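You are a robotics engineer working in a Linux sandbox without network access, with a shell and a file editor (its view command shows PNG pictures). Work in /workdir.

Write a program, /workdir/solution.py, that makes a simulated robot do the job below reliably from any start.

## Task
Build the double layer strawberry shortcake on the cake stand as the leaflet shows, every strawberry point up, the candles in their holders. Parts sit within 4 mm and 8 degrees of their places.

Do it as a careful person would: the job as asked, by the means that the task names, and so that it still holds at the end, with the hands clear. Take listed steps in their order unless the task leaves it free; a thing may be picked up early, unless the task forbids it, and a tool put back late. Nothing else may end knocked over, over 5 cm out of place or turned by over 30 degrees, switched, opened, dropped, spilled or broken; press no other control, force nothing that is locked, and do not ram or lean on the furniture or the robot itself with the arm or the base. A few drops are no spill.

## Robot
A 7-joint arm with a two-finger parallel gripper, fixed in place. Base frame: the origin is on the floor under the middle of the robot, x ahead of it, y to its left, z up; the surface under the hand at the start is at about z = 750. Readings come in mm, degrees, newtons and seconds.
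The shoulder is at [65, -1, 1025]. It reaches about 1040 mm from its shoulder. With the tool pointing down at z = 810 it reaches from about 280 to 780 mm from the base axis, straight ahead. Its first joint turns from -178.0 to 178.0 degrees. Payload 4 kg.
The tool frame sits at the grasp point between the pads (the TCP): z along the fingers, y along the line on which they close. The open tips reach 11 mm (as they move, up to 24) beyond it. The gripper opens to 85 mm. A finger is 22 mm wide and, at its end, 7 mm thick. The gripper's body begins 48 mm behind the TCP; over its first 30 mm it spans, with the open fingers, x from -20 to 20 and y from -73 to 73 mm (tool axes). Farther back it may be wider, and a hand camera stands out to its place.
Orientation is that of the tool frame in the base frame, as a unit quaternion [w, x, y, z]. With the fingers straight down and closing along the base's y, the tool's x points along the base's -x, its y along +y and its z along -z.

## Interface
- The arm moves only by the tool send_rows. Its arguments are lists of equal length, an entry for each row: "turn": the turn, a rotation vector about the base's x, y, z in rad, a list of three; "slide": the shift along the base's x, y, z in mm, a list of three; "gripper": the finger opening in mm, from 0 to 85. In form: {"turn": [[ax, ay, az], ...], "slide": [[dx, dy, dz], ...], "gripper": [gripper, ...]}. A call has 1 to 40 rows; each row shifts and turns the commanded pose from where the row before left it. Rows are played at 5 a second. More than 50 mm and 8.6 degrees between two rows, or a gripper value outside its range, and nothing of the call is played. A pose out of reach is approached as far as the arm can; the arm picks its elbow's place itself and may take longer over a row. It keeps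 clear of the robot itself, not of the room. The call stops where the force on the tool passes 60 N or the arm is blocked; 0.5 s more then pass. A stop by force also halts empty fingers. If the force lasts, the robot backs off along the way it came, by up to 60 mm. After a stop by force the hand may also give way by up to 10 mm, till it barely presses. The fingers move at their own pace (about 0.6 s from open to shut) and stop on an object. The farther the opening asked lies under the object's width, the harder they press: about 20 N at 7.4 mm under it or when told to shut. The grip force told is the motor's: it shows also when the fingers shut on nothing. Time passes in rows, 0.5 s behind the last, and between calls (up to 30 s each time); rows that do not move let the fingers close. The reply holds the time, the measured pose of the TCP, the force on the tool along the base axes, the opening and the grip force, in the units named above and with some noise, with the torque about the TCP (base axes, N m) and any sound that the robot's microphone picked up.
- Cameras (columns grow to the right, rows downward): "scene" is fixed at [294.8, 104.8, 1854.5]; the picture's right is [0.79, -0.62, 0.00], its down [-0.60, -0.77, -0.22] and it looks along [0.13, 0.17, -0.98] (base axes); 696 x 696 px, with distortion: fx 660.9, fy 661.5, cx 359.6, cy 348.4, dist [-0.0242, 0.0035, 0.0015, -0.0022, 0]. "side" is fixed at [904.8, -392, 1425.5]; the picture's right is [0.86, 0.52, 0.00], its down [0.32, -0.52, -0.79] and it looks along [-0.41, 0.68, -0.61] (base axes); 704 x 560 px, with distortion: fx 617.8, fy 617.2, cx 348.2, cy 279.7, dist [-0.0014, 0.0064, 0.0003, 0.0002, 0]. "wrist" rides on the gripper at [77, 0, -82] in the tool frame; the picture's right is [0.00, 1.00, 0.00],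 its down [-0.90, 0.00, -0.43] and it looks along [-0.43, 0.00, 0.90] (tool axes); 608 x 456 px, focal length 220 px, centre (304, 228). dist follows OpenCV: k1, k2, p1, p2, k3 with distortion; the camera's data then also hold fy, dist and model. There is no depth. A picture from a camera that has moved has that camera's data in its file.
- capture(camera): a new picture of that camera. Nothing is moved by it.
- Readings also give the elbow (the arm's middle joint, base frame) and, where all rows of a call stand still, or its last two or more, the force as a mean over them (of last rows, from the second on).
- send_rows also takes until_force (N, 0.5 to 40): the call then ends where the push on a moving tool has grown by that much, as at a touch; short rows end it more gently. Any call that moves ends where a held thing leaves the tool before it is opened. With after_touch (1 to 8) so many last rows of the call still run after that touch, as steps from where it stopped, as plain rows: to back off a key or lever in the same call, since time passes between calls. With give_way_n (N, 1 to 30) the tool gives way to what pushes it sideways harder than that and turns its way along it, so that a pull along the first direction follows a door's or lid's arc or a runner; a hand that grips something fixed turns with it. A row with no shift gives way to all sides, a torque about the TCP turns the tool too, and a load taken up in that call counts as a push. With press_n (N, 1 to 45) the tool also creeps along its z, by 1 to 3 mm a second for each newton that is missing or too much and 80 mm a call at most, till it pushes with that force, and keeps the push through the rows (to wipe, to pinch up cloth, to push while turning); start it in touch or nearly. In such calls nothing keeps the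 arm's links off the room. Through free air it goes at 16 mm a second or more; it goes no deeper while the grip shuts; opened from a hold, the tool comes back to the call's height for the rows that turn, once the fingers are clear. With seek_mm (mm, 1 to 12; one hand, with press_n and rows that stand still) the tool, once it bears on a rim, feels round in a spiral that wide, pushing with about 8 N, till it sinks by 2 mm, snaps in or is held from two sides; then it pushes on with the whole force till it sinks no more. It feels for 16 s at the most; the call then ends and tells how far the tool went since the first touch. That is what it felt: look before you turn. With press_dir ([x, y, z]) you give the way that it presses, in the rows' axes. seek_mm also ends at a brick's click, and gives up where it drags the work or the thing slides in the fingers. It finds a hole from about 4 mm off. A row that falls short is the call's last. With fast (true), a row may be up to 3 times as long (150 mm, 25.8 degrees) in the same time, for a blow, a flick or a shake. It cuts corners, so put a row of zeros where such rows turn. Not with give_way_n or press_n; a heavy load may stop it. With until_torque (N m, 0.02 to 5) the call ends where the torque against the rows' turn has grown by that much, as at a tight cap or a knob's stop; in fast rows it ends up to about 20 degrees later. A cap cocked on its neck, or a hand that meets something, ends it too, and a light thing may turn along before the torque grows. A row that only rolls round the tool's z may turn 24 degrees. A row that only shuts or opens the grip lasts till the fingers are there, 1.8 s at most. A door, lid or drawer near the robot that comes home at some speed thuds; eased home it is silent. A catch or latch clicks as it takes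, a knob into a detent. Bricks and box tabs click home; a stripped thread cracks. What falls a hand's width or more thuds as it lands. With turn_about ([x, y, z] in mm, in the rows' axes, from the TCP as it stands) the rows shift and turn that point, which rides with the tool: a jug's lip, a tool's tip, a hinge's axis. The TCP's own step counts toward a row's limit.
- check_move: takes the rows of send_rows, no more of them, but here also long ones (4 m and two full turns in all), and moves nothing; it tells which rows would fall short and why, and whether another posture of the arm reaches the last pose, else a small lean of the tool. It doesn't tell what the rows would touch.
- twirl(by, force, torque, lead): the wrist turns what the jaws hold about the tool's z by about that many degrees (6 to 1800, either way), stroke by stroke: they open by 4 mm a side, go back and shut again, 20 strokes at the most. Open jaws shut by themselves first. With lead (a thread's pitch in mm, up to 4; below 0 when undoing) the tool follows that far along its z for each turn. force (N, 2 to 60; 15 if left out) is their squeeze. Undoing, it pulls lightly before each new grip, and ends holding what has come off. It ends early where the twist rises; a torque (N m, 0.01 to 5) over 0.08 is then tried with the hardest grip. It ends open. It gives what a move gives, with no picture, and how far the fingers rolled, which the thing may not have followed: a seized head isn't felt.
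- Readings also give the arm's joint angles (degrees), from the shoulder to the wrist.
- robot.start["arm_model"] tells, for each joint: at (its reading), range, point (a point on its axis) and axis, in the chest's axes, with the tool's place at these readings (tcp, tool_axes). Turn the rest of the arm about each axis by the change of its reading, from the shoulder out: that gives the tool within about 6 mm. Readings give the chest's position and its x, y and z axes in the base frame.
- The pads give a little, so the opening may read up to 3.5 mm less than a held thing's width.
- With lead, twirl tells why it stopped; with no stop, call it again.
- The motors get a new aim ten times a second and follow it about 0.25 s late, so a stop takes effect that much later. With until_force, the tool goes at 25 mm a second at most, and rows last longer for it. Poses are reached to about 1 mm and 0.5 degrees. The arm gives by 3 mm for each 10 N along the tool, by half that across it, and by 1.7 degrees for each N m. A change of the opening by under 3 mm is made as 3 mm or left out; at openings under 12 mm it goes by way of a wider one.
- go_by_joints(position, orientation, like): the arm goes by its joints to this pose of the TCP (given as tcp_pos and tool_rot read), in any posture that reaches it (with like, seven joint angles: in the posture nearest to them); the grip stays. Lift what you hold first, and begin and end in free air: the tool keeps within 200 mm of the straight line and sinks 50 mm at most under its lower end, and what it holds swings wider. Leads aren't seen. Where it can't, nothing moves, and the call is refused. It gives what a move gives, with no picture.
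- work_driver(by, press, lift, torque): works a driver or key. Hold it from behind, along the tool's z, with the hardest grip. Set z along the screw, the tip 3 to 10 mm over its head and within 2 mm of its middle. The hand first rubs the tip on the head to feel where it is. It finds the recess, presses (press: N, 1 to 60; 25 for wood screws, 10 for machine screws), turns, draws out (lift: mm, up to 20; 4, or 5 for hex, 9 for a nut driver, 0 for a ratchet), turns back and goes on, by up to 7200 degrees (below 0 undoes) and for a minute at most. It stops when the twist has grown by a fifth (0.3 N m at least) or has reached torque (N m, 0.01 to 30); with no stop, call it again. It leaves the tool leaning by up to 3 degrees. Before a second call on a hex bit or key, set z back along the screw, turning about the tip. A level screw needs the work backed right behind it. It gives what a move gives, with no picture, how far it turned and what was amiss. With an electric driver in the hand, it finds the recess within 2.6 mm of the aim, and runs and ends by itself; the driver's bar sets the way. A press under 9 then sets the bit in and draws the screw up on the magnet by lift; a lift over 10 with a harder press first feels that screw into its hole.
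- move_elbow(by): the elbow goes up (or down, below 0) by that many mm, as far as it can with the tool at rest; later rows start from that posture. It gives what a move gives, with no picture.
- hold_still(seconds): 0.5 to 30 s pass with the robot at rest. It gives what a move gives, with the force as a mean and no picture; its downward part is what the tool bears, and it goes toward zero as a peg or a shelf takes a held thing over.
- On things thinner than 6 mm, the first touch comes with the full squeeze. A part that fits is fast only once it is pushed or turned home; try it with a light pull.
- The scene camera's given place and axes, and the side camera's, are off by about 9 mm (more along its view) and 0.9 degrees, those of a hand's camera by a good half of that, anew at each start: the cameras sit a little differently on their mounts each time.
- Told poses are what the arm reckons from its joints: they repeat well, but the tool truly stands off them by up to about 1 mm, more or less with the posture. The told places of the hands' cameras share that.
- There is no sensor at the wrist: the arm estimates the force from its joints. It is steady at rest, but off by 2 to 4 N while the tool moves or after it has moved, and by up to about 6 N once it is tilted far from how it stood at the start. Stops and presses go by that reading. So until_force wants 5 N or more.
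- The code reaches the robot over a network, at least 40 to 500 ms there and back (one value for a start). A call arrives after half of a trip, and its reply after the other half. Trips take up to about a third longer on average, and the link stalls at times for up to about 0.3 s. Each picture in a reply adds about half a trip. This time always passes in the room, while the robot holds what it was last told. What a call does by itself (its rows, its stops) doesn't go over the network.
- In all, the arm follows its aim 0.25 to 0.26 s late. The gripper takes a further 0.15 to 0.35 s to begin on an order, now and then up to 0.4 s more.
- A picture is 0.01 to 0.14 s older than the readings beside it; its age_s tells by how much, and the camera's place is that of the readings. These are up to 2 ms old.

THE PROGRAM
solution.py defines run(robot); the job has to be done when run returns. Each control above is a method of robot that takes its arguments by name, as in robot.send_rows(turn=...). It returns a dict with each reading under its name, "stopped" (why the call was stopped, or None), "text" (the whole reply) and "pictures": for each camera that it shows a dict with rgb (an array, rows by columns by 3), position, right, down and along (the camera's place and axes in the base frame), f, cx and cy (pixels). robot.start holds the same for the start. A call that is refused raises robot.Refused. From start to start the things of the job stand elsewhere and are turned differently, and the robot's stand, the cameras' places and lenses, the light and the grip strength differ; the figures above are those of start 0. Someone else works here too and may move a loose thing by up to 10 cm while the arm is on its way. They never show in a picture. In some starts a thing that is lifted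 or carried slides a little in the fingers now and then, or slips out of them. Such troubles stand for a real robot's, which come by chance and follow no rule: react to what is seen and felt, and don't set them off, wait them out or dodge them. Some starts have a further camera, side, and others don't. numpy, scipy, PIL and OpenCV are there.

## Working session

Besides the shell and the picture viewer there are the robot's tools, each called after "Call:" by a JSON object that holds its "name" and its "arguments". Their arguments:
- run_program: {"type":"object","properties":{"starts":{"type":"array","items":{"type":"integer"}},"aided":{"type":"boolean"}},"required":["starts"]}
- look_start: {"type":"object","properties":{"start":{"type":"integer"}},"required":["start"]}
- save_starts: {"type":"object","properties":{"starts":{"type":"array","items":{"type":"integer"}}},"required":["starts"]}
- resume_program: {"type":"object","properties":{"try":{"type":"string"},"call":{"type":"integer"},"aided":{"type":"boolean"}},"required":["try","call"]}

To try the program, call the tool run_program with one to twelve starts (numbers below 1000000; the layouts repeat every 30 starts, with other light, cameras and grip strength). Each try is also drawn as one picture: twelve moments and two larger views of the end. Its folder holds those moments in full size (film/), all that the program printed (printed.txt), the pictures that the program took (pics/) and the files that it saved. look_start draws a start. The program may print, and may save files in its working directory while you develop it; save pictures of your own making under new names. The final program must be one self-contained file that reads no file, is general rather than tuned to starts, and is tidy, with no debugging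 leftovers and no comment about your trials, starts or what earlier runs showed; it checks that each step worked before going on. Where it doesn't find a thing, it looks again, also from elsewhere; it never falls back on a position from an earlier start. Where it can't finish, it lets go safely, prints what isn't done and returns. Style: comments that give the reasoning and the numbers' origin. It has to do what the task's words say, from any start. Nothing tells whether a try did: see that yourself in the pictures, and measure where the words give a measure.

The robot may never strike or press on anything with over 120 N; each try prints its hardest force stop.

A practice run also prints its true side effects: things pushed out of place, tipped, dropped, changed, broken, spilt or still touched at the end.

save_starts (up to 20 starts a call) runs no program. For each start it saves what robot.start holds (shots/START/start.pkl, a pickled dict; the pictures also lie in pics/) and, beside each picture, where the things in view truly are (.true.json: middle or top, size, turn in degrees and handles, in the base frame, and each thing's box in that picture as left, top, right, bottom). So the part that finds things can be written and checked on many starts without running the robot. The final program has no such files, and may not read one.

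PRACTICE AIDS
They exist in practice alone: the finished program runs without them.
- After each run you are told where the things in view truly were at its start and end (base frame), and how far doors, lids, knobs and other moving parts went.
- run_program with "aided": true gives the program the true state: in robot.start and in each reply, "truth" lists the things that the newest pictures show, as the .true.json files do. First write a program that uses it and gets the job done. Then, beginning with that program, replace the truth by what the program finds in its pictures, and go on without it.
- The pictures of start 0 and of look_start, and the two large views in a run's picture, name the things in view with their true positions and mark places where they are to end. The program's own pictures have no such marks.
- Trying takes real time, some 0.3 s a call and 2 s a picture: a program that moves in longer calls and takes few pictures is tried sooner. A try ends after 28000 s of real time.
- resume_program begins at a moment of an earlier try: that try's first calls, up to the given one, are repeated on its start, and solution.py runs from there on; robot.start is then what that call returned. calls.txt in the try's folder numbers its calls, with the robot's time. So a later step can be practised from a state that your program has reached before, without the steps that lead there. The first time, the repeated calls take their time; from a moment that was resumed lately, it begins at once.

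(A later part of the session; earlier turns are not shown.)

```bash
cd /workdir; cat src/p5_bench.py
```

```text
# ---------------------------------------------------------------------------------------------
# Where things are, and how the hand gets about between them
# ---------------------------------------------------------------------------------------------

TABLE = 750.     # as the task gives it, roughly; only the first looks rest on it
LEAFLET = 165.   # its foot stands so far behind the middle of the stand, and it leans back by 30 degrees


class Bench:
    def __init__(self, robot):
        self.robot = robot
        self.hand = Hand(robot)
        self.mount = np.zeros(6)
        self.board = TABLE + 10
        self.stand = self.bottom = self.top = None   # poses, as last seen
        self.tins = []           # the middles of their upper faces; the first one is soon free to put things on
        self.heading = 0.        # the direction of the row in which the kit is laid out
        self.behind = np.zeros(3)   # across that row, toward the leaflet
        self.headway = 110.      # whatever is not known yet stays under this height above the board
        self.loose = {'berry': [], 'candle': []}     # feet of those that stand ready to be taken
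        self.fixed = {'berry': [], 'candle': []}     # feet of those that stand in view on the cake
        self.dismissed = []      # spots that held nothing when looked at closely
        self.strength = None     # the gripper's full force

    # ----- getting about -----

    def floors(self):
        """What things can rest on, as upright cylinders: the middle of the top, and the radius."""
        return ([(at(self.stand.pos, self.board + DISH_HEIGHT), STAND_RADIUS)] + [(tin, TIN_RADIUS) for tin in self.tins]
                + [(layer.pos, LAYER_RADIUS) for layer in (self.bottom, self.top)])

    def posts(self):
        """All that the hand could run into, in the same form."""
        posts = self.floors() + [(at(self.stand.pos, self.board + RIM_HEIGHT), STAND_RADIUS), (self.bottom.pos + 25 * UP, 38.)]
        posts += [(placed(self.bottom, peak + height * UP), radius) for peak in PEAKS for height, radius in ((12, 15.5), (PEAK_HEIGHT, 13))]
        posts += [(placed(self.top, ring + 5.6 * UP), 20.6) for ring in RINGS]
        posts += [(placed(self.top, holder + HOLDER_HEIGHT * UP), 7.7) for holder in HOLDERS]
        posts += [(foot + 30 * UP, BERRY_WIDTH / 2) for foot in self.loose['berry'] + self.fixed['berry']]
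        posts += [(foot + 77 * UP, 5.) for foot in self.loose['candle'] + self.fixed['candle']]
        if self.behind.any():   # the leaflet, as a flight of steps that are nearly straight
            posts += [(self.stand.pos + (LEAFLET + .57 * height + 3000) * self.behind + (height + 30) * UP, 3000.)
                      for height in range(0, 270, 30)]
        return posts

    def headroom(self, poses, points, margin, blankets=()):
        """For each tool pose, how far the points are above all that lies under them or within `margin` beside them."""
        tops, radii = map(np.array, zip(*self.posts(), *blankets))
        rooms = []
        for pose in poses:
            world = placed(pose, points)
            under = np.linalg.norm(world[:, None, :2] - tops[:, :2], axis=2) < radii + margin
            rooms.append(np.min(world[:, 2] - np.where(under, tops[:, 2], self.board).max(axis=1)))
        return np.array(rooms)

    def travel(self, pose, opening=None, load=np.zeros((0, 3))):
        """Goes to the pose, or to as far above it as is clear by 12 mm. `load` are points of what is
        held, in the tool frame. The way stays low, so that a thing that slips out does not fall far."""
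        hand = self.hand
        opening = hand.opening if opening is None else opening
        way = [hand.pose] + hand.way_to(pose)
        blankets = [(self.stand.pos + self.headway * UP, 2000.), (self.bottom.pos + PEAK_HEIGHT * UP, LAYER_RADIUS),
                    (self.top.pos + HOLDER_HEIGHT * UP, LAYER_RADIUS)]
        points = np.vstack([hand_points(opening), hand_points(hand.opening), load])
        for _ in range(2):   # once more, as a row that is raised may have to come nearer, over something else
            spots = np.array([row.pos for row in way])
            clear = spots[:, 2] - self.headroom(way, points, 15., blankets) + 12
            # It climbs at 45 degrees and is up 25 mm early, since the arm cuts corners.
            gone = np.append(0, np.cumsum(np.linalg.norm(np.diff(spots[:, :2], axis=0), axis=1)))
            heights = np.max(clear - np.maximum(abs(gone[:, None] - gone) - 25, 0), axis=1)
            way = [reachable(Pose(at(row.pos, max(row.pos[2], height)), row.rot)) for row, height in zip(way, heights)]
        if way[0].pos[2] > hand.pose.pos[2] + 3:
            way[:1] = line(hand.pose, way[0], 120.)
        hand.opening = opening
        hand.follow(way)

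    # ----- looking -----

    def look(self):
        return View(self.robot.capture(camera='wrist')['pictures']['wrist'], self.mount)

    def look_down(self, point, height=205., lean=10.):
        """From 205 mm up a layer fills the part of the picture that the open fingers leave free."""
        self.travel(camera_at(point + height * UP, azimuth_of(point), lean), 85.)
        return self.look()

    def lookouts(self):
        """Views from high above that together cover the board and all sides of the cake."""
        for along, behind in ((0, -110), (-250, -70), (250, -70), (-170, 100), (170, 100), (0, -220)):
            yield self.look_down(self.stand.pos + flat(self.heading, along) + behind * self.behind, 350., 14.)

    def stand_guesses(self):
        """Rough places of the stand: by the fixed cameras, and where the arm hides it, by the hand's."""
        def discs(view):
            return [centre for contrast, centre in
                    find_discs(view, (-1, 0, 1), self.board + RIM_HEIGHT, STAND_RADIUS, np.zeros(3), 900) if contrast > .3]

        for picture in self.robot.start['pictures'].values():
            yield from discs(View(picture))[:1]
        for turn in (0, 45, -45, 90, -90):
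            azimuth = azimuth_of(self.robot.start['tcp_pos']) + turn
            self.hand.swing(camera_at(flat(azimuth, 560) + (TABLE + 450) * UP, azimuth, 15))
            yield from discs(self.look())[:1]

    def overview(self):
        """Finds the stand and the two layers, roughly, from high above. Returns the picture."""
        for guess in self.stand_guesses():
            # From a little nearer than the stand, the berries in front of it are clear of the fingers.
            azimuth = azimuth_of(guess)
            self.hand.swing(camera_at(at(guess - flat(azimuth, 70), TABLE + 440), azimuth, 15))
            self.hand.wait(.5)
            view = self.look()
            for _, stand in find_discs(view, (-1, 0, 1), guess[2], STAND_RADIUS, guess, 150)[:1]:
                discs = find_discs(view, (0, 0, 1), self.board + TIN_HEIGHT + LAYER_THICKNESS, LAYER_RADIUS, guess, 450)
                layers = [centre for _, centre in discs if apart(centre, stand) > 200][:2]
                if len(layers) == 2:
                    # Only the top layer has yellow holders near its middle.
                    around = np.array([[7 * UP + flat(a, r) for a in range(0, 360, 5)] for r in range(15, 45, 3)])
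                    top, bottom = sorted(layers, key=lambda centre: sample(pinkness(view), view.project(centre + around)).min())
                    self.stand, self.bottom, self.top = standing(at(stand, self.board)), standing(bottom), standing(top)
                    return view
        raise Trouble('the stand and the two layers were not found')

    def feel_height(self):
        """Pictures tell heights only to 2 mm, too little for a pinch that ends 2 mm above the sponge.
        So the shut fingers touch the empty dish; shutting them also shows the gripper's full force."""
        hand = self.hand
        dish = Pose(self.stand.pos + (DISH_HEIGHT + TIP) * UP, pointing(azimuth_of(self.stand.pos)))
        self.travel(shifted(dish, 120 * UP), 0.)
        hand.move(shifted(dish, 25 * UP))
        self.strength = hand.squeeze
        if hand.move(shifted(dish, -30 * UP), 8., until_force=6):
            raise Trouble('the dish of the stand was not felt')
        self.board = hand.pose.pos[2] - TIP - DISH_HEIGHT
        hand.rise(110)

    def calibrate_camera(self, overview):
        """The told camera pose is off by several mm, more than a ring or a holder forgives. The
        berries beside each layer serve as targets. Returns the pictures."""
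        spots = [overview.on_level(patch.mean(axis=0), self.board + 13) for patch in blobs(red_mask(overview), 50)]
        # Those printed on the leaflet seem to lie far behind the stand.
        spots = [spot for spot in spots
                 if apart(spot, self.stand.pos) < 500 and apart(spot, np.zeros(2)) < apart(self.stand.pos, np.zeros(2)) + 100]
        if not spots:
            raise Trouble('no berries were found')
        views = [overview]
        for layer, poses in ((self.bottom, ((0, 28), (-80, -12), (80, 20))), (self.top, ((80, -12), (0, 0), (-80, 20)))) * 2:
            group = np.mean(sorted(spots, key=lambda spot: apart(spot, layer.pos))[:7], axis=0)
            for twist, lean in poses:
                azimuth = azimuth_of(group) + twist
                self.travel(camera_at(group - 235 * pointing(azimuth, lean - 14)[:, 2], azimuth, lean), 85.)
                views.append(self.look())
            found = len(views) > 6 and calibrate(views, self.board)
            if found:
                self.mount, self.loose['berry'] = found
                for view in views:
                    view.camera = varied(view.told, self.mount)
                return views
        raise Trouble('the hand camera could not be calibrated')

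    def find_stand(self):
        for height in (240., 240., 330.):
            view = self.look_down(at(self.stand.pos, self.board + RIM_HEIGHT), height)
            for _, centre in find_discs(view, (-1, 0, 1), self.board + RIM_HEIGHT, STAND_RADIUS, self.stand.pos, 150)[:1]:
                moved = apart(centre, self.stand.pos)
                self.stand, share = fit([view], STAND, standing(at(centre, self.board)), (0, 1), (10, 4, 2))
                if share > .6 and moved < 30:
                    return
        raise Trouble('the stand was not found')

    def find_layer(self, shape, guess, period, levels):
        """The pose of a layer that lies level near the guess, at one of the given heights. Where it
        is not right there, looks round for it."""
        for height in (205., 205., 300., 205.):
            # At the edge of its reach the arm has to lean outward.
            view = self.look_down(guess.pos, height, 18. if apart(guess.pos, np.zeros(2)) > 720 else 10.)
            for z in sorted(levels, key=lambda z: abs(z - guess.pos[2])):
                pose, share = fit_layer(view, shape, Pose(at(guess.pos, z), guess.rot), period)
                if share > .4 and abs(pose.pos[2] - z) < 6 and apart(pose.pos, guess.pos) < 30:
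                    return fit([view], shape, Pose(at(pose.pos, z), pose.rot), (0, 1, 5), (2,))[0]
            for _, centre in find_discs(view, (0, 0, 1), guess.pos[2], LAYER_RADIUS, guess.pos, 130)[:1]:
                guess = Pose(centre, guess.rot)
        raise Trouble('a sponge layer was not found lying level')

    def survey(self):
        overview = self.overview()
        self.feel_height()
        views = self.calibrate_camera(overview)
        on_tin = self.board + TIN_HEIGHT + LAYER_THICKNESS
        self.top = self.find_layer(TOP, standing(at(self.top.pos, on_tin)), 120, [on_tin])
        self.find_stand()
        self.bottom = self.find_layer(BOTTOM, standing(at(self.bottom.pos, on_tin)), 45, [on_tin])
        self.tins = [layer.pos - LAYER_THICKNESS * UP for layer in (self.bottom, self.top)]
        self.heading = azimuth_of(self.top.pos - self.bottom.pos)
        self.behind = flat(facing(self.heading + 90, self.stand.pos))
        self.find_candles(views)
        if len(self.loose['candle']) < len(HOLDERS):
            self.find_candles(self.lookouts())
        if len(self.loose['candle']) >= len(HOLDERS):
            self.headway = 30.   # now only a berry can turn up where none was
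        # The berries beside the bottom layer go first: that frees the way to its tin.
        self.loose['berry'].sort(key=lambda spot: -apart(spot, self.top.pos))

    # ----- things that are not where they should be -----

    def unknown(self, view, kind):
        """The patches of this kind's colour that no known thing accounts for."""
        known = covered(view, kind.shape, self.loose[kind.name] + self.fixed[kind.name])
        return blobs(kind.mask(view) & ~known, 25)

    def on_bench(self, spot):
        return apart(spot, self.stand.pos) < 550 and (spot - self.stand.pos) @ self.behind < LEAFLET

    def find_candles(self, views):
        """Notes the candles that stand in their sockets."""
        foot = self.board + CANDLE_FOOT
        for view in views:
            for patch in self.unknown(view, CANDLES):
                # The middle of what shows of such a candle is 41 mm above its foot.
                candle, share = fit([view], CANDLE_TOP, standing(at(view.on_level(patch.mean(axis=0), foot + 41), foot)), (0, 1), (4, 2))
                if share > .7 and self.on_bench(candle.pos) and all(apart(candle.pos, other) > 20 for other in self.loose['candle']):
                    self.loose['candle'].append(candle.pos)
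            if len(self.loose['candle']) >= len(HOLDERS):
                return

    def sightings(self, view, kind):
        """Where the unknown things of this kind lie that the picture shows."""
        spots = []
        for patch in self.unknown(view, kind):
            pixel = patch.mean(axis=0)
            hits = [view.on_level(pixel, top[2] + kind.radius) for top, _ in self.floors()]
            hits = [hit for hit, (top, radius) in zip(hits, self.floors()) if apart(hit, top) < radius]
            spot = max(hits + [view.on_level(pixel, self.board + kind.radius)], key=lambda hit: hit[2])
            x, y, depth = (spot - view.camera.pos) @ view.camera.rot
            area = len(patch) * (depth / view.focal[0]) ** 2 * depth / np.linalg.norm([x, y, depth])
            if area > kind.area and self.on_bench(spot) and sum(apart(spot, other) < 25 for other in self.dismissed) < 2:
                spots.append(spot)
        return spots

    def inspect(self, kind, spot):
        """The pose of a thing that may lie any way, from views on three sides of it, or None."""
        for turn in (0, 60):
            azimuth = azimuth_of(spot) + turn
            views, patches = [], []
            for ahead, aside in ((-25, 110), (65, 0), (-25, -110)):
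                self.travel(camera_at(spot + flat(azimuth, ahead) + flat(azimuth + 90, aside) + 160 * UP, azimuth, 5), 60.)
                view = self.look()
                misses = [(apart(view.on_level(patch.mean(axis=0), spot[2]), spot), patch) for patch in self.unknown(view, kind)]
                near = [patch for miss, patch in misses if miss < 60]
                if near:
                    views.append(view)
                    patches.append(max(near, key=len))
            if len(views) > 1:
                pose, share = kind.fit(views, patches)
                if share > .5:
                    return pose
        self.dismissed.append(spot)
        return None

    def find_stray(self, kind):
        """Looks for a thing that fell or was moved: from here first, then from all round. Returns its pose, or None."""
        for view in itertools.chain([self.look()], self.lookouts()):
            for spot in self.sightings(view, kind):
                pose = self.inspect(kind, spot)
                if pose is not None:
                    return pose
        return None
```

```bash
cd /workdir; head -c 28000 src/p6_job.py
```

```text
# ---------------------------------------------------------------------------------------------
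# The job
# ---------------------------------------------------------------------------------------------

BERRY_GRIP = 31.     # the TCP above a berry's base: the tips end under its widest part, and just above a ring
CANDLE_GRIP = 56.    # the TCP above a candle's foot
HANG = 48.           # so steeply the top layer hangs when its weight is right under the pinched holder


# What a layer is nudged by: its knobs, their width, and how high above the layer the tips meet them.
# The friction radius follows from how far pushes of known length turned it.
Knobs = namedtuple('Knobs', 'spots width height friction_radius')
BY_PEAKS = Knobs(PEAKS, 26.5, 8., 82.)
BY_HOLDERS = Knobs(HOLDERS, 15.4, 6., 59.)


def rolled(layer, azimuth, radius, angle):
    """A layer that is tipped up toward `azimuth`, about a line `radius` behind the middle of its underside."""
    return turned(layer, spin(flat(azimuth - 90), angle), layer.pos - flat(azimuth, radius) - LAYER_THICKNESS * UP)


def misfit(layer, goal, places):
    """How far the worst of the berries' places is off because the layer is. It counts toward their 4 mm."""
    return max(apart(placed(layer, place), placed(goal, place)) for place in places)


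def plan_nudges(layer, goal, knobs):
    """One or two pushes, as (knob, shift of the layer's middle), that bring the layer to the goal.
    A flat thing that is pushed slowly moves along the force, and turns by lever times shift over
    the square of its friction radius."""
    radius = knobs.friction_radius
    wanted = np.append((goal.pos - layer.pos)[:2], radius * np.radians(wrap(yaw_of(goal) - yaw_of(layer))))
    plans = []
    for chosen in itertools.chain(itertools.combinations(knobs.spots, 1), itertools.combinations(knobs.spots, 2)):
        effect = np.hstack([[[1, 0], [0, 1], np.cross(UP, layer.rot @ knob)[:2] / radius] for knob in chosen])
        pushes = np.linalg.lstsq(effect, wanted, rcond=None)[0]
        # What is left over, plus the errors that the pushes bring in: 0.5 mm each and a tenth of their length.
        error = np.linalg.norm(effect @ pushes - wanted) + .5 * len(chosen) + .1 * np.linalg.norm(pushes)
        plans.append((error, [(knob, at(push, 0)) for knob, push in zip(chosen, pushes.reshape(-1, 2))]))
    return min(plans, key=lambda plan: plan[0])[1]


def righting_lean(in_hand):
    """The lean of the tool at which a held thing is upright."""
    return np.degrees(np.arctan2(in_hand.rot[0, 2], -in_hand.rot[2, 2]))


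def holding(in_hand, foot, rot):
    """The tool pose with these axes that puts a held thing's foot at `foot`."""
    return Pose(foot - rot @ in_hand.pos, rot)


class Job(Bench):

    # ----- the layers -----

    def goal_of(self, layer, z, period):
        """The leaflet shows the cake square to the row in which the kit is laid out. A layer looks the
        same after each `period`, so it is turned as little as can be."""
        return standing(at(self.stand.pos, z), yaw_of(layer) + wrap(self.heading - yaw_of(layer), period))

    def nudge(self, layer, knob, push, knobs):
        """Pushes a peak or a holder with the inside of one open finger; a pinch would squash the layer
        out of true. Returns where the layer should then lie."""
        hand = self.hand
        spot, along = placed(layer, knob), push / np.linalg.norm(push)
        astride = Pose(spot + (TIP + knobs.height) * UP, pointing(facing(azimuth_of(push) + 90, spot)))
        self.travel(shifted(astride, 30 * UP), knobs.width + 12)
        hand.move(astride, 60.)
        turn = np.degrees(np.cross(spot - layer.pos, push)[2] / knobs.friction_radius ** 2)
        layer = standing(layer.pos + push, yaw_of(layer) + turn)
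        # Finger, arm and cream give by 2.4 mm together before the layer starts to slide.
        touch = shifted(astride, ((hand.width - knobs.width) / 2 + 2.4) * along)
        hand.follow(line(astride, touch, 15.) + line(touch, shifted(touch, placed(layer, knob) - spot), 8.))
        hand.move(shifted(hand.pose, -3 * along), 30.)
        hand.rise(25)
        return layer

    def centre(self, shape, layer, period, places, knobs):
        """Nudges a layer that lies on the stand, or on the cake, into its place. Returns its pose."""
        for slack in (1.2, 1.2, 1.4, 1.6, 1.8, 2., 2.4, 2.8, 3.2, 3.6):
            goal = self.goal_of(layer, layer.pos[2], period)
            if misfit(layer, goal, places) < slack:
                return layer
            for knob, push in plan_nudges(layer, goal, knobs):
                layer = self.nudge(layer, knob, push, knobs)
            layer = self.find_layer(shape, layer, period, [layer.pos[2]])
        raise Trouble('a layer could not be centred')

    def draw_bottom(self, goal):
        """The layer is too wide for the fingers and too soft to be held out by its edge. So one cream
        peak is pinched and raised just over the stand's rim, and the layer is drawn along by it."""
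        hand, start = self.hand, self.bottom
        turn = wrap(yaw_of(goal) - yaw_of(start))
        lead = azimuth_of(goal.pos - start.pos)
        azimuth = min((yaw_of(start) + azimuth_of(peak) for peak in PEAKS), key=lambda a: abs(wrap(a + turn / 2 - lead)))
        peak = start.pos + flat(azimuth, 80)
        grasp = Pose(peak + (TIP + 2.3) * UP, pointing(facing(azimuth, peak)))
        self.travel(shifted(grasp, 50 * UP), 40.)
        seen, share = fit([self.look()], BOTTOM, start, (0, 1, 5), (4, 2))
        if share < .15 or apart(seen.pos, start.pos) > 3:
            return
        hand.move(grasp, 60.)
        # The peak gives slowly. Steps of 3 mm end at 6 to 9 N, which holds it and leaves no mark.
        for opening in (25, 22, 19):
            hand.grip(opening, 8)
        hand.confirm = hand.holds
        in_hand = chain(inverse(grasp), start)
        end = chain(goal, inverse(in_hand))
        raised = max(grasp.pos[2], end.pos[2]) + 8
        with contextlib.suppress(Dropped):
            hand.move(Pose(at(grasp.pos, raised), grasp.rot), 20.)
            # Drawn faster than about 25 mm/s, the layer takes the loose tin along.
            hand.move(Pose(at(end.pos, raised), end.rot), 22.)
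            hand.move(shifted(end, UP), 20.)
        left = chain(hand.pose, in_hand)
        self.bottom = standing(at(left.pos, goal.pos[2]), yaw_of(left))
        hand.release(40)
        hand.rise(45)

    def place_bottom(self):
        levels = [self.board + height + LAYER_THICKNESS for height in (DISH_HEIGHT, TIN_HEIGHT)]
        for _ in range(4):
            self.draw_bottom(self.goal_of(self.bottom, levels[0], 45))
            self.bottom = self.find_layer(BOTTOM, self.bottom, 45, levels[apart(self.bottom.pos, self.stand.pos) > 25:])
            if apart(self.bottom.pos, self.stand.pos) < 25:
                self.bottom = self.centre(BOTTOM, self.bottom, 45, GAPS, BY_PEAKS)
                return
        raise Trouble('the bottom layer could not be drawn onto the stand')

    def pinch_holder(self, azimuth, firmer):
        """The holders are all that the top layer can be taken by. A pinch of 5.5 to 7.5 N carries its
        4.7 N and leaves no dent; the openings that give it were measured with grippers of 18 to 33 N."""
        hand = self.hand
        own = azimuth - yaw_of(self.top)
        # Leaning by 11 degrees keeps the far layer in reach; the lower corners of the tips stay 2 mm above it.
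        rot = pointing(own, 11)
        grasp = Pose(flat(own, 28.5) + 4.1 * UP - TIP * rot[:, 2], rot)
        self.travel(shifted(chain(self.top, grasp), 25 * UP), 26.)
        seen, share = fit([self.look()], TOP, self.top, (0, 1, 5), (4, 2))
        if share < .2 or apart(seen.pos, self.top.pos) > 3:
            return None
        self.top = seen
        hand.move(chain(seen, grasp), 50.)
        hand.settle(chain(seen, grasp))
        for less in (0, .3, .6, .9):
            hand.grip(np.interp(self.strength, (20, 28), (10.9, 11.8)) - firmer - less, 1)
            hand.wait(1.)   # the sponge takes that long to settle
            if hand.mean_squeeze(2) > 5.2:
                hand.confirm = hand.holds
                return grasp
            hand.release(26)
            hand.wait(1.5)
        raise Trouble('the top layer could not be gripped')

    def carry_top(self, goal, firmer):
        """One holder cannot hold the layer level. So it is rolled up over the edge of its tin till it
        hangs, carried that way, and rolled down again from the two farthest peaks."""
        hand = self.hand
        azimuth = facing(yaw_of(self.top) + azimuth_of(HOLDERS[0]), self.top.pos, 120)
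        grasp = self.pinch_holder(azimuth, firmer)
        if grasp is None:
            return
        start = self.top
        edge = TIN_RADIUS + (start.pos - self.tins[1]) @ flat(azimuth) if start.pos[2] > self.tins[1][2] + 20 else LAYER_RADIUS
        with contextlib.suppress(Dropped):
            # It rises off the edge in the last third of the roll, when it nearly hangs.
            hand.follow([chain(shifted(rolled(start, azimuth, edge, HANG * s), (min(1, 4 * s) + 10 * max(0, 3 * s - 2) ** 2) * UP), grasp)
                         for s in ease(30)])
            azimuth += wrap(yaw_of(goal) - yaw_of(start))
            over = chain(rolled(goal, azimuth, 83., HANG), grasp)
            hand.move(Pose(at(hand.pose.pos, over.pos[2] + 35), hand.pose.rot), 60.)
            hand.move(shifted(over, 35 * UP), 70.)
            hand.move(shifted(over, 5 * UP), 30.)
            hand.follow([chain(shifted(rolled(goal, azimuth, 83., HANG * (1 - s)), (5 - 4.5 * s) * UP), grasp) for s in ease(30)])
        left = chain(hand.pose, inverse(grasp))
        self.top = standing(at(left.pos, goal.pos[2] if apart(left.pos, goal.pos) < 70 else start.pos[2]), yaw_of(left))
        hand.release(26)
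        hand.wait(1.5)
        hand.move(backed(hand.pose, 30), 60.)

    def place_top(self):
        on_cake = self.bottom.pos[2] + PEAK_HEIGHT + LAYER_THICKNESS
        levels = [on_cake, self.tins[1][2] + LAYER_THICKNESS, self.board + LAYER_THICKNESS]
        self.top = self.find_layer(TOP, self.top, 120, levels)
        for attempt in range(4):
            self.carry_top(self.goal_of(self.top, on_cake, 120), .2 * attempt)
            self.top = self.find_layer(TOP, self.top, 120, levels)
            if self.top.pos[2] == on_cake:
                self.fixed['berry'] = []   # the lower ones are out of view now
                self.top = self.centre(TOP, self.top, 120, RINGS, BY_HOLDERS)
                return
        raise Trouble('the top layer could not be carried onto the cake')

    # ----- taking up berries and candles -----

    def clearest(self, poses, opening, approach):
        """The first of the tool poses at which the hand is clear of everything, there and `approach` mm
        back along the fingers; else the nearest to that. None if even that is far from clear."""
        poses = [pose for pose in poses if in_reach(pose) and in_reach(backed(pose, approach))]
        rooms = []
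        for pose in poses:
            rooms.append(self.headroom([pose, backed(pose, approach)], hand_points(opening), 1.5).min())
            if rooms[-1] > .5:
                return pose
        return poses[np.argmax(rooms)] if rooms and max(rooms) > -3 else None

    def shows_held(self, shape, in_hand):
        expected = chain(self.hand.pose, in_hand)
        seen, share = fit([self.look()], shape, expected, (0, 1, 2), (10, 5, 2))
        return share > .45 and np.linalg.norm(seen.pos - expected.pos) < 9

    def take_berry(self, berry, grasp):
        """Returns the berry's pose in the tool frame. The fingers stop about 0.6 mm short of their order,
        so its very width gives about 1 N, ten times its weight. Told 1 mm less at once, they now and
        then jerk and dent it; so the order falls in small steps, each from a wider opening."""
        hand = self.hand
        width = np.ptp(placed(berry, BERRY[0].cloud) @ grasp.rot[:, 1])
        hand.move(grasp, 90.)
        hand.settle(grasp)
        for less in (.1, .3, .5, .8, 1.1, 1.5, 1.9, 2.3, 2.8):
            hand.grip(width - less, 1)
            if hand.mean_squeeze(2) > .55:
                in_hand = chain(inverse(hand.pose), berry)
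                hand.confirm = lambda: self.shows_held(BERRY, in_hand)
                return in_hand
            hand.grip(width + 6, 1)
        hand.move(backed(grasp, 60))
        raise Dropped('there was no berry between the fingers')

    def take_candle(self, candle, grasp):
        """Returns the candle's pose in the tool frame. Wax takes the full grip."""
        hand = self.hand
        hand.move(grasp, 70.)
        hand.settle(grasp)
        hand.grip(0, 5)
        if not hand.holds():
            hand.release(26)
            hand.move(backed(grasp, 60))
            raise Dropped('there was no candle between the fingers')
        hand.confirm = hand.holds
        return chain(inverse(hand.pose), candle)

    def put_on_tin(self, shape, in_hand):
        """Sets the held thing down on the free tin: upright if it is a berry and leaning the hand can
        right it, else lying so that it can be taken the right way round. The tin's height leaves
        room for a hand that leans by 80 degrees, and a berry rights itself from 20."""
        hand, tin = self.hand, self.tins[0]
        lean = righting_lean(in_hand)
        if shape is BERRY and -45 < lean < 150:   # a hand that leans backward is only in reach if it is turned aside
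            rot = pointing(azimuth_of(tin) + 110 * (lean < 0), np.clip(lean, -25, 80))
        else:
            rot = pointing(azimuth_of(tin) + 90)
        load = placed(in_hand, shape[0].cloud)
        pose = Pose(tin + 150 * UP - rot @ load.mean(axis=0), rot)
        pose = shifted(pose, (1 - self.headroom([pose], np.vstack([hand_points(hand.width), load]), 0.)[0]) * UP)
        self.travel(shifted(pose, 25 * UP), load=load)
        hand.move(pose, 30.)
        hand.release(hand.width + 12)
        hand.move(backed(pose, 45), 60.)
        self.look_down(tin)

    # ----- the berries -----

    def berry_grasp(self, berry, azimuth, leans):
        """The fingers take the berry 14 mm above its base, by the azimuth nearest to the given one that has room."""
        rots = [pointing(azimuth + turn + back, lean) for turn in sorted(range(-90, 90, 15), key=abs) for back in (0, 180) for lean in leans]
        return self.clearest([Pose(placed(berry, 14 * UP) - (BERRY_GRIP - 14) * rot[:, 2], rot) for rot in rots], 40., 25.)

    def recover_berry(self):
        """Finds a berry that fell or was moved and makes it the next to be taken, standing it up if need be."""
        for _ in range(6):
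            berry = self.find_stray(BERRIES)
            if berry is None:
                return
            if tilt_of(berry) < 12:
                foot = placed(berry, 13 * UP) - 13 * UP
                if self.berry_grasp(standing(foot), azimuth_of(foot), (0,)) is not None:
                    self.loose['berry'].insert(0, foot)
                    return
            # With the camera on the side of the point, leaning the hand outward turns the point up.
            grasp = self.berry_grasp(berry, azimuth_of(berry.rot[:, 2]), (-20, 0, 25) if tilt_of(berry) > 60 else (0, 25, -20))
            if grasp is None:
                raise Trouble('a fallen berry lies where the fingers have no room')
            try:
                self.travel(backed(grasp, 50), 40.)
                self.hand.move(backed(grasp, 30))
                in_hand = self.take_berry(berry, grasp)
                self.hand.move(backed(grasp, 25), 60.)
                self.put_on_tin(BERRY, in_hand)
            except Dropped:
                self.look_down(self.hand.pose.pos, 120.)

    def pick_berry(self, twist):
        """Takes the next standing berry. Returns its pose in the tool frame."""
        loose = self.loose['berry']
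        if not loose:
            self.recover_berry()
        if not loose:
            raise Trouble('no loose berry was found')
        berry = standing(loose.pop(0))
        grasp = self.berry_grasp(berry, azimuth_of(berry.pos) + twist, (0,))
        if grasp is None:
            raise Dropped('the berry cannot be taken from above')
        self.travel(shifted(grasp, 60 * UP), 40.)
        seen, share = fit([self.look()], BERRY, berry, (0, 1))
        if share < .55 or apart(seen.pos, berry.pos) > 4:
            raise Dropped('the berry is no longer where it was')
        in_hand = self.take_berry(seen, shifted(grasp, seen.pos - berry.pos))
        self.hand.rise(25)
        return in_hand

    def place_berry(self, layer, shape, place):
        """Returns where the berry then stands, and how far that is from its place."""
        hand = self.hand
        goal = placed(layer, place)
        # Between peaks and next to holders, the fingers have room on the line through the cake's middle.
        rot = pointing(facing(azimuth_of(goal - layer.pos) + 90, goal))
        in_hand = self.pick_berry(twist_of(Pose(goal, rot)))
        self.travel(holding(in_hand, goal + 40 * UP, rot), load=placed(in_hand, BERRY[0].cloud))
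        # Berry and layer are measured in one picture, so that the arm's and the camera's errors cancel.
        view, expected = self.look(), chain(hand.pose, in_hand)
        berry, share = fit([view], BERRY, expected, (0, 1), (10, 5, 2))
        if apart(berry.pos, expected.pos) > 1.3:   # it slid, and its size in the picture has to tell how far down
            berry, share = fit([view], BERRY, berry, (0, 1, 2), (4, 2, 2))
        if share < .45 or np.linalg.norm(berry.pos - expected.pos) > 12:
            hand.confirm = None
            raise Dropped('the berry is not in the fingers')
        goal = placed(fit([view], shape, layer, (0, 1, 5), (3, 2))[0], place)
        down = shifted(hand.pose, goal - berry.pos)
        hand.move(shifted(down, 9 * UP), 50.)
        hand.settle(shifted(down, 9 * UP))
        hand.move(shifted(down, .5 * UP), 30.)
        hand.release(37)
        hand.rise(45)
        view = self.look()
        berry, share = fit([view], BERRY, standing(goal), (0, 1))
        if share < .55:
            raise Dropped('the berry does not stand in its place')
        return berry.pos, apart(berry.pos, placed(fit([view], shape, layer, (0, 1, 5), (3, 2))[0], place))

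    def fill(self, layer, shape, place):
        """A berry that stands too far off is taken up and set down again. It has 1.8 mm of play in a
        ring; with the layer's own error that keeps it well within 4 mm. The slack grows with each try."""
        slack = 1.8
        for _ in range(10):
            try:
                foot, error = self.place_berry(layer, shape, place)
            except Dropped:
                self.recover_berry()
                continue
            if error < slack:
                self.fixed['berry'].append(foot)
                return
            self.loose['berry'].insert(0, foot)
            slack = min(slack + .4, 3.)
        raise Trouble('a berry could not be placed')

    def check_berries(self, layer, shape, places):
        """Looks at all places at once. Returns the layer's pose and those that hold no standing berry."""
        view = self.look_down(layer.pos, 230., 8.)
        layer, _ = fit([view], shape, layer, (0, 1, 5), (4, 2))
        self.fixed['berry'], empty = [], []
        for place in places:
            berry, share = fit([view], BERRY, standing(placed(layer, place)), (0, 1), (4, 2))
            if share > .55 and apart(berry.pos, placed(layer, place)) < 3:
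                self.fixed['berry'].append(berry.pos)
            else:
                empty.append(place)
        return layer, empty

    def lay_berries(self, layer, shape, places):
        empty = places
        for _ in range(4):
            for place in empty:
                self.fill(layer, shape, place)
            layer, empty = self.check_berries(layer, shape, places)
            if not empty:
                return
            for _ in empty:
                self.recover_berry()
        raise Trouble('not all berries stayed in their places')

    def lay_lower_berries(self):
        self.lay_berries(self.bottom, BOTTOM, GAPS)

    def lay_upper_berries(self):
        self.lay_berries(self.top, TOP, RINGS)

    # ----- the candles -----

    def pick_lying_candle(self, candle):
        """Takes it across, as deep as there is room, with the camera on the side of the wick where the
        last joint allows. Returns its pose in the tool frame."""
        azimuth = azimuth_of(candle.rot[:, 2])
        rots = [pointing(azimuth + back, lean) for back in (0, 180) for lean in (0, -20, 20)]
        grasp = self.clearest([Pose(placed(candle, station * UP) - (TIP - depth) * rot[:, 2], rot) for rot in rots
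                               for station in (52, 58, 46, 40) for depth in (8, 5, 3)], 18., 25.)
        if grasp is None:
            raise Trouble('a fallen candle lies where the fingers have no room')
        self.travel(backed(grasp, 50), 18.)
        self.hand.move(backed(grasp, 30))
        in_hand = self.take_candle(candle, grasp)
        self.hand.move(backed(grasp, 25), 60.)
        return in_hand

    def pick_candle(self, lost):
        """Takes the next candle; one that was lost goes first. Returns its pose in the tool frame."""
        loose = self.loose['candle']
        for _ in range(4 * (lost or not loose)):
            candle = self.find_stray(CANDLES)
            if candle is None:
                break
            if min(tilt_of(candle), 180 - tilt_of(candle)) < 15:   # it is back in a socket, or in a holder
                middle = placed(candle, 34 * UP)
                on_cake = apart(middle, self.top.pos) < LAYER_RADIUS
                loose.insert(0, at(middle, self.top.pos[2] + HOLDER_HEIGHT - SOCKET_DEPTH if on_cake else self.board + CANDLE_FOOT))
                break
            in_hand = self.pick_lying_candle(candle)
            if -25 < righting_lean(in_hand) < 115:
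                return in_hand
            self.put_on_tin(CANDLE, in_hand)
        if not loose:
            raise Trouble('no loose candle was found')
        candle = standing(loose.pop(0))
        # Turned as it will be over the cake, the hand errs alike at both ends of the way.
        rots = [pointing(azimuth_of(self.top.pos) + turn) for turn in (0, 30, -30, 60, -60)]
        grasp = self.clearest([Pose(candle.pos + CANDLE_GRIP * UP, rot) for rot in rots], 22., 25.)
        if grasp is None:
            raise Trouble('a candle stands where the fingers have no room')
        self.travel(shifted(grasp, 55 * UP), 22.)
        seen, share = fit([self.look()], CANDLE_TOP, candle, (0, 1), (10, 4, 2))
        if share < .55:
            raise Dropped('the candle is no longer where it was')
        in_hand = self.take_candle(seen, shifted(grasp, seen.pos - candle.pos))
        self.hand.rise(30, 50.)
        return in_hand

    def feel_candle(self, in_hand):
        """A picture cannot tell a candle that slid down from one that swung. Touching the tin with its
        foot gives the height, and then the picture gives the rest. Returns its pose in the tool frame."""
        hand, tin = self.hand, self.tins[0]
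        rot = pointing(azimuth_of(tin), righting_lean(in_hand))
        self.travel(holding(in_hand, tin + 15 * UP, rot), load=placed(in_hand, CANDLE[0].cloud))
        if hand.move(holding(in_hand, tin - 12 * UP, rot), 8., until_force=6):
            raise Trouble('the held candle did not touch the tin')
        candle = chain(hand.pose, in_hand)
        in_hand = chain(inverse(hand.pose), Pose(at(candle.pos, tin[2]), candle.rot))
        hand.rise(20)
        view = self.look()
        candle, _ = fit([view], CANDLE_END, chain(hand.pose, in_hand), (0, 1), (14, 6, 2))
        candle, _ = fit([view], CANDLE, candle, (0, 1, 3, 4), (14, 6, 2))
        return chain(inverse(hand.pose), candle)

    def insert_candle(self, in_hand, holder):
        hand = self.hand
        for _ in range(4):
            seat = placed(self.top, holder + (HOLDER_HEIGHT - SOCKET_DEPTH) * UP)
            rots = [pointing(azimuth_of(self.top.pos) + turn, righting_lean(in_hand)) for turn in (0, 25, -25, 50, -50)]
            home = self.clearest([holding(in_hand, seat, rot) for rot in rots], 18., 0.)
            if home is None:
                raise Trouble('there is no room for the hand at a holder')
            self.travel(shifted(home, 28 * UP), load=placed(in_hand, CANDLE[0].cloud))
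            view, expected = self.look(), chain(hand.pose, in_hand)
            candle, share = fit([view], CANDLE_END, expected, (0, 1), (12, 5, 2))
            if share > .45 and apart(candle.pos, expected.pos) < 1.5:
                top, share = fit([view], TOP, self.top, (0, 1, 5), (3, 2))
                home = shifted(hand.pose, placed(top, holder + (HOLDER_HEIGHT - SOCKET_DEPTH) * UP) - candle.pos)
                hand.move(shifted(home, (SOCKET_DEPTH + 3) * UP), 50.)
                hand.settle(shifted(home, (SOCKET_DEPTH + 3) * UP))
                hand.move(home, 12., until_force=7)
                if hand.pose.pos[2] < home.pos[2] + 2:
                    hand.release(18)
                    hand.move(backed(hand.pose, 55), 80.)
                    return seat
                hand.rise(20)
            in_hand = self.feel_candle(in_hand)
        raise Trouble('a candle would not go into its holder')

    def seated(self, view, foot):
        candle, share = fit([view], CANDLE_TOP, standing(foot), (0, 1), (4, 2))
        return share > .5 and apart(candle.pos, foot) < 2.5

    def place_candle(self, holder):
        for attempt in range(6):
            try:
                foot = self.insert_candle(self.pick_candle(lost=attempt > 0), holder)
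            except Dropped:
                continue
            if self.seated(self.look(), foot):
                self.fixed['candle'].append(foot)
                return
        raise Trouble('a candle could not be placed')

    def place_candles(self):
        # The farthest holder first: then the hand and its camera have the others to themselves.
        for holder in sorted(HOLDERS, key=lambda holder: -apart(placed(self.top, holder), np.zeros(2))):
            self.place_candle(holder)

    def check_cake(self):
        """Whatever the last steps may have knocked is put right."""
        self.top, empty = self.check_berries(self.top, TOP, RINGS)
        if empty:
            for _ in empty:
                self.recover_berry()
            for place in empty:
                self.fill(self.top, TOP, place)
        view = self.look_down(self.top.pos + 70 * self.behind, 230., 0.)
        if not all(self.seated(view, foot) for foot in self.fixed['candle']):
            raise Trouble('a candle does not stand in its holder')

    # ----- all of it -----

    def let_go(self):
        """Sets down what is still held where it is, and takes the hand away."""
        hand = self.hand
        hand.confirm = None
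        if hand.holds():
            hand.move(Pose(at(hand.pose.pos, self.board + TIP), hand.pose.rot), 15., until_force=5)
            hand.release(min(hand.width + 12, 85))
        hand.move(Pose(at(hand.pose.pos, max(hand.pose.pos[2], self.board + 280)), hand.pose.rot))


def run(robot):
    job = Job(robot)
    steps = [('finding the parts', job.survey), ('the bottom layer', job.place_bottom),
             ('the eight lower berries', job.lay_lower_berries), ('the top layer', job.place_top),
             ('the six upper berries', job.lay_upper_berries), ('the candles', job.place_candles),
             ('the last check', job.check_cake)]
    for k, (_, step) in enumerate(steps):
        try:
            step()
        except (Trouble, robot.Refused) as trouble:
            print(f'Stopped, as {trouble}. Not done:', ', '.join(name for name, _ in steps[k:]))
           
```

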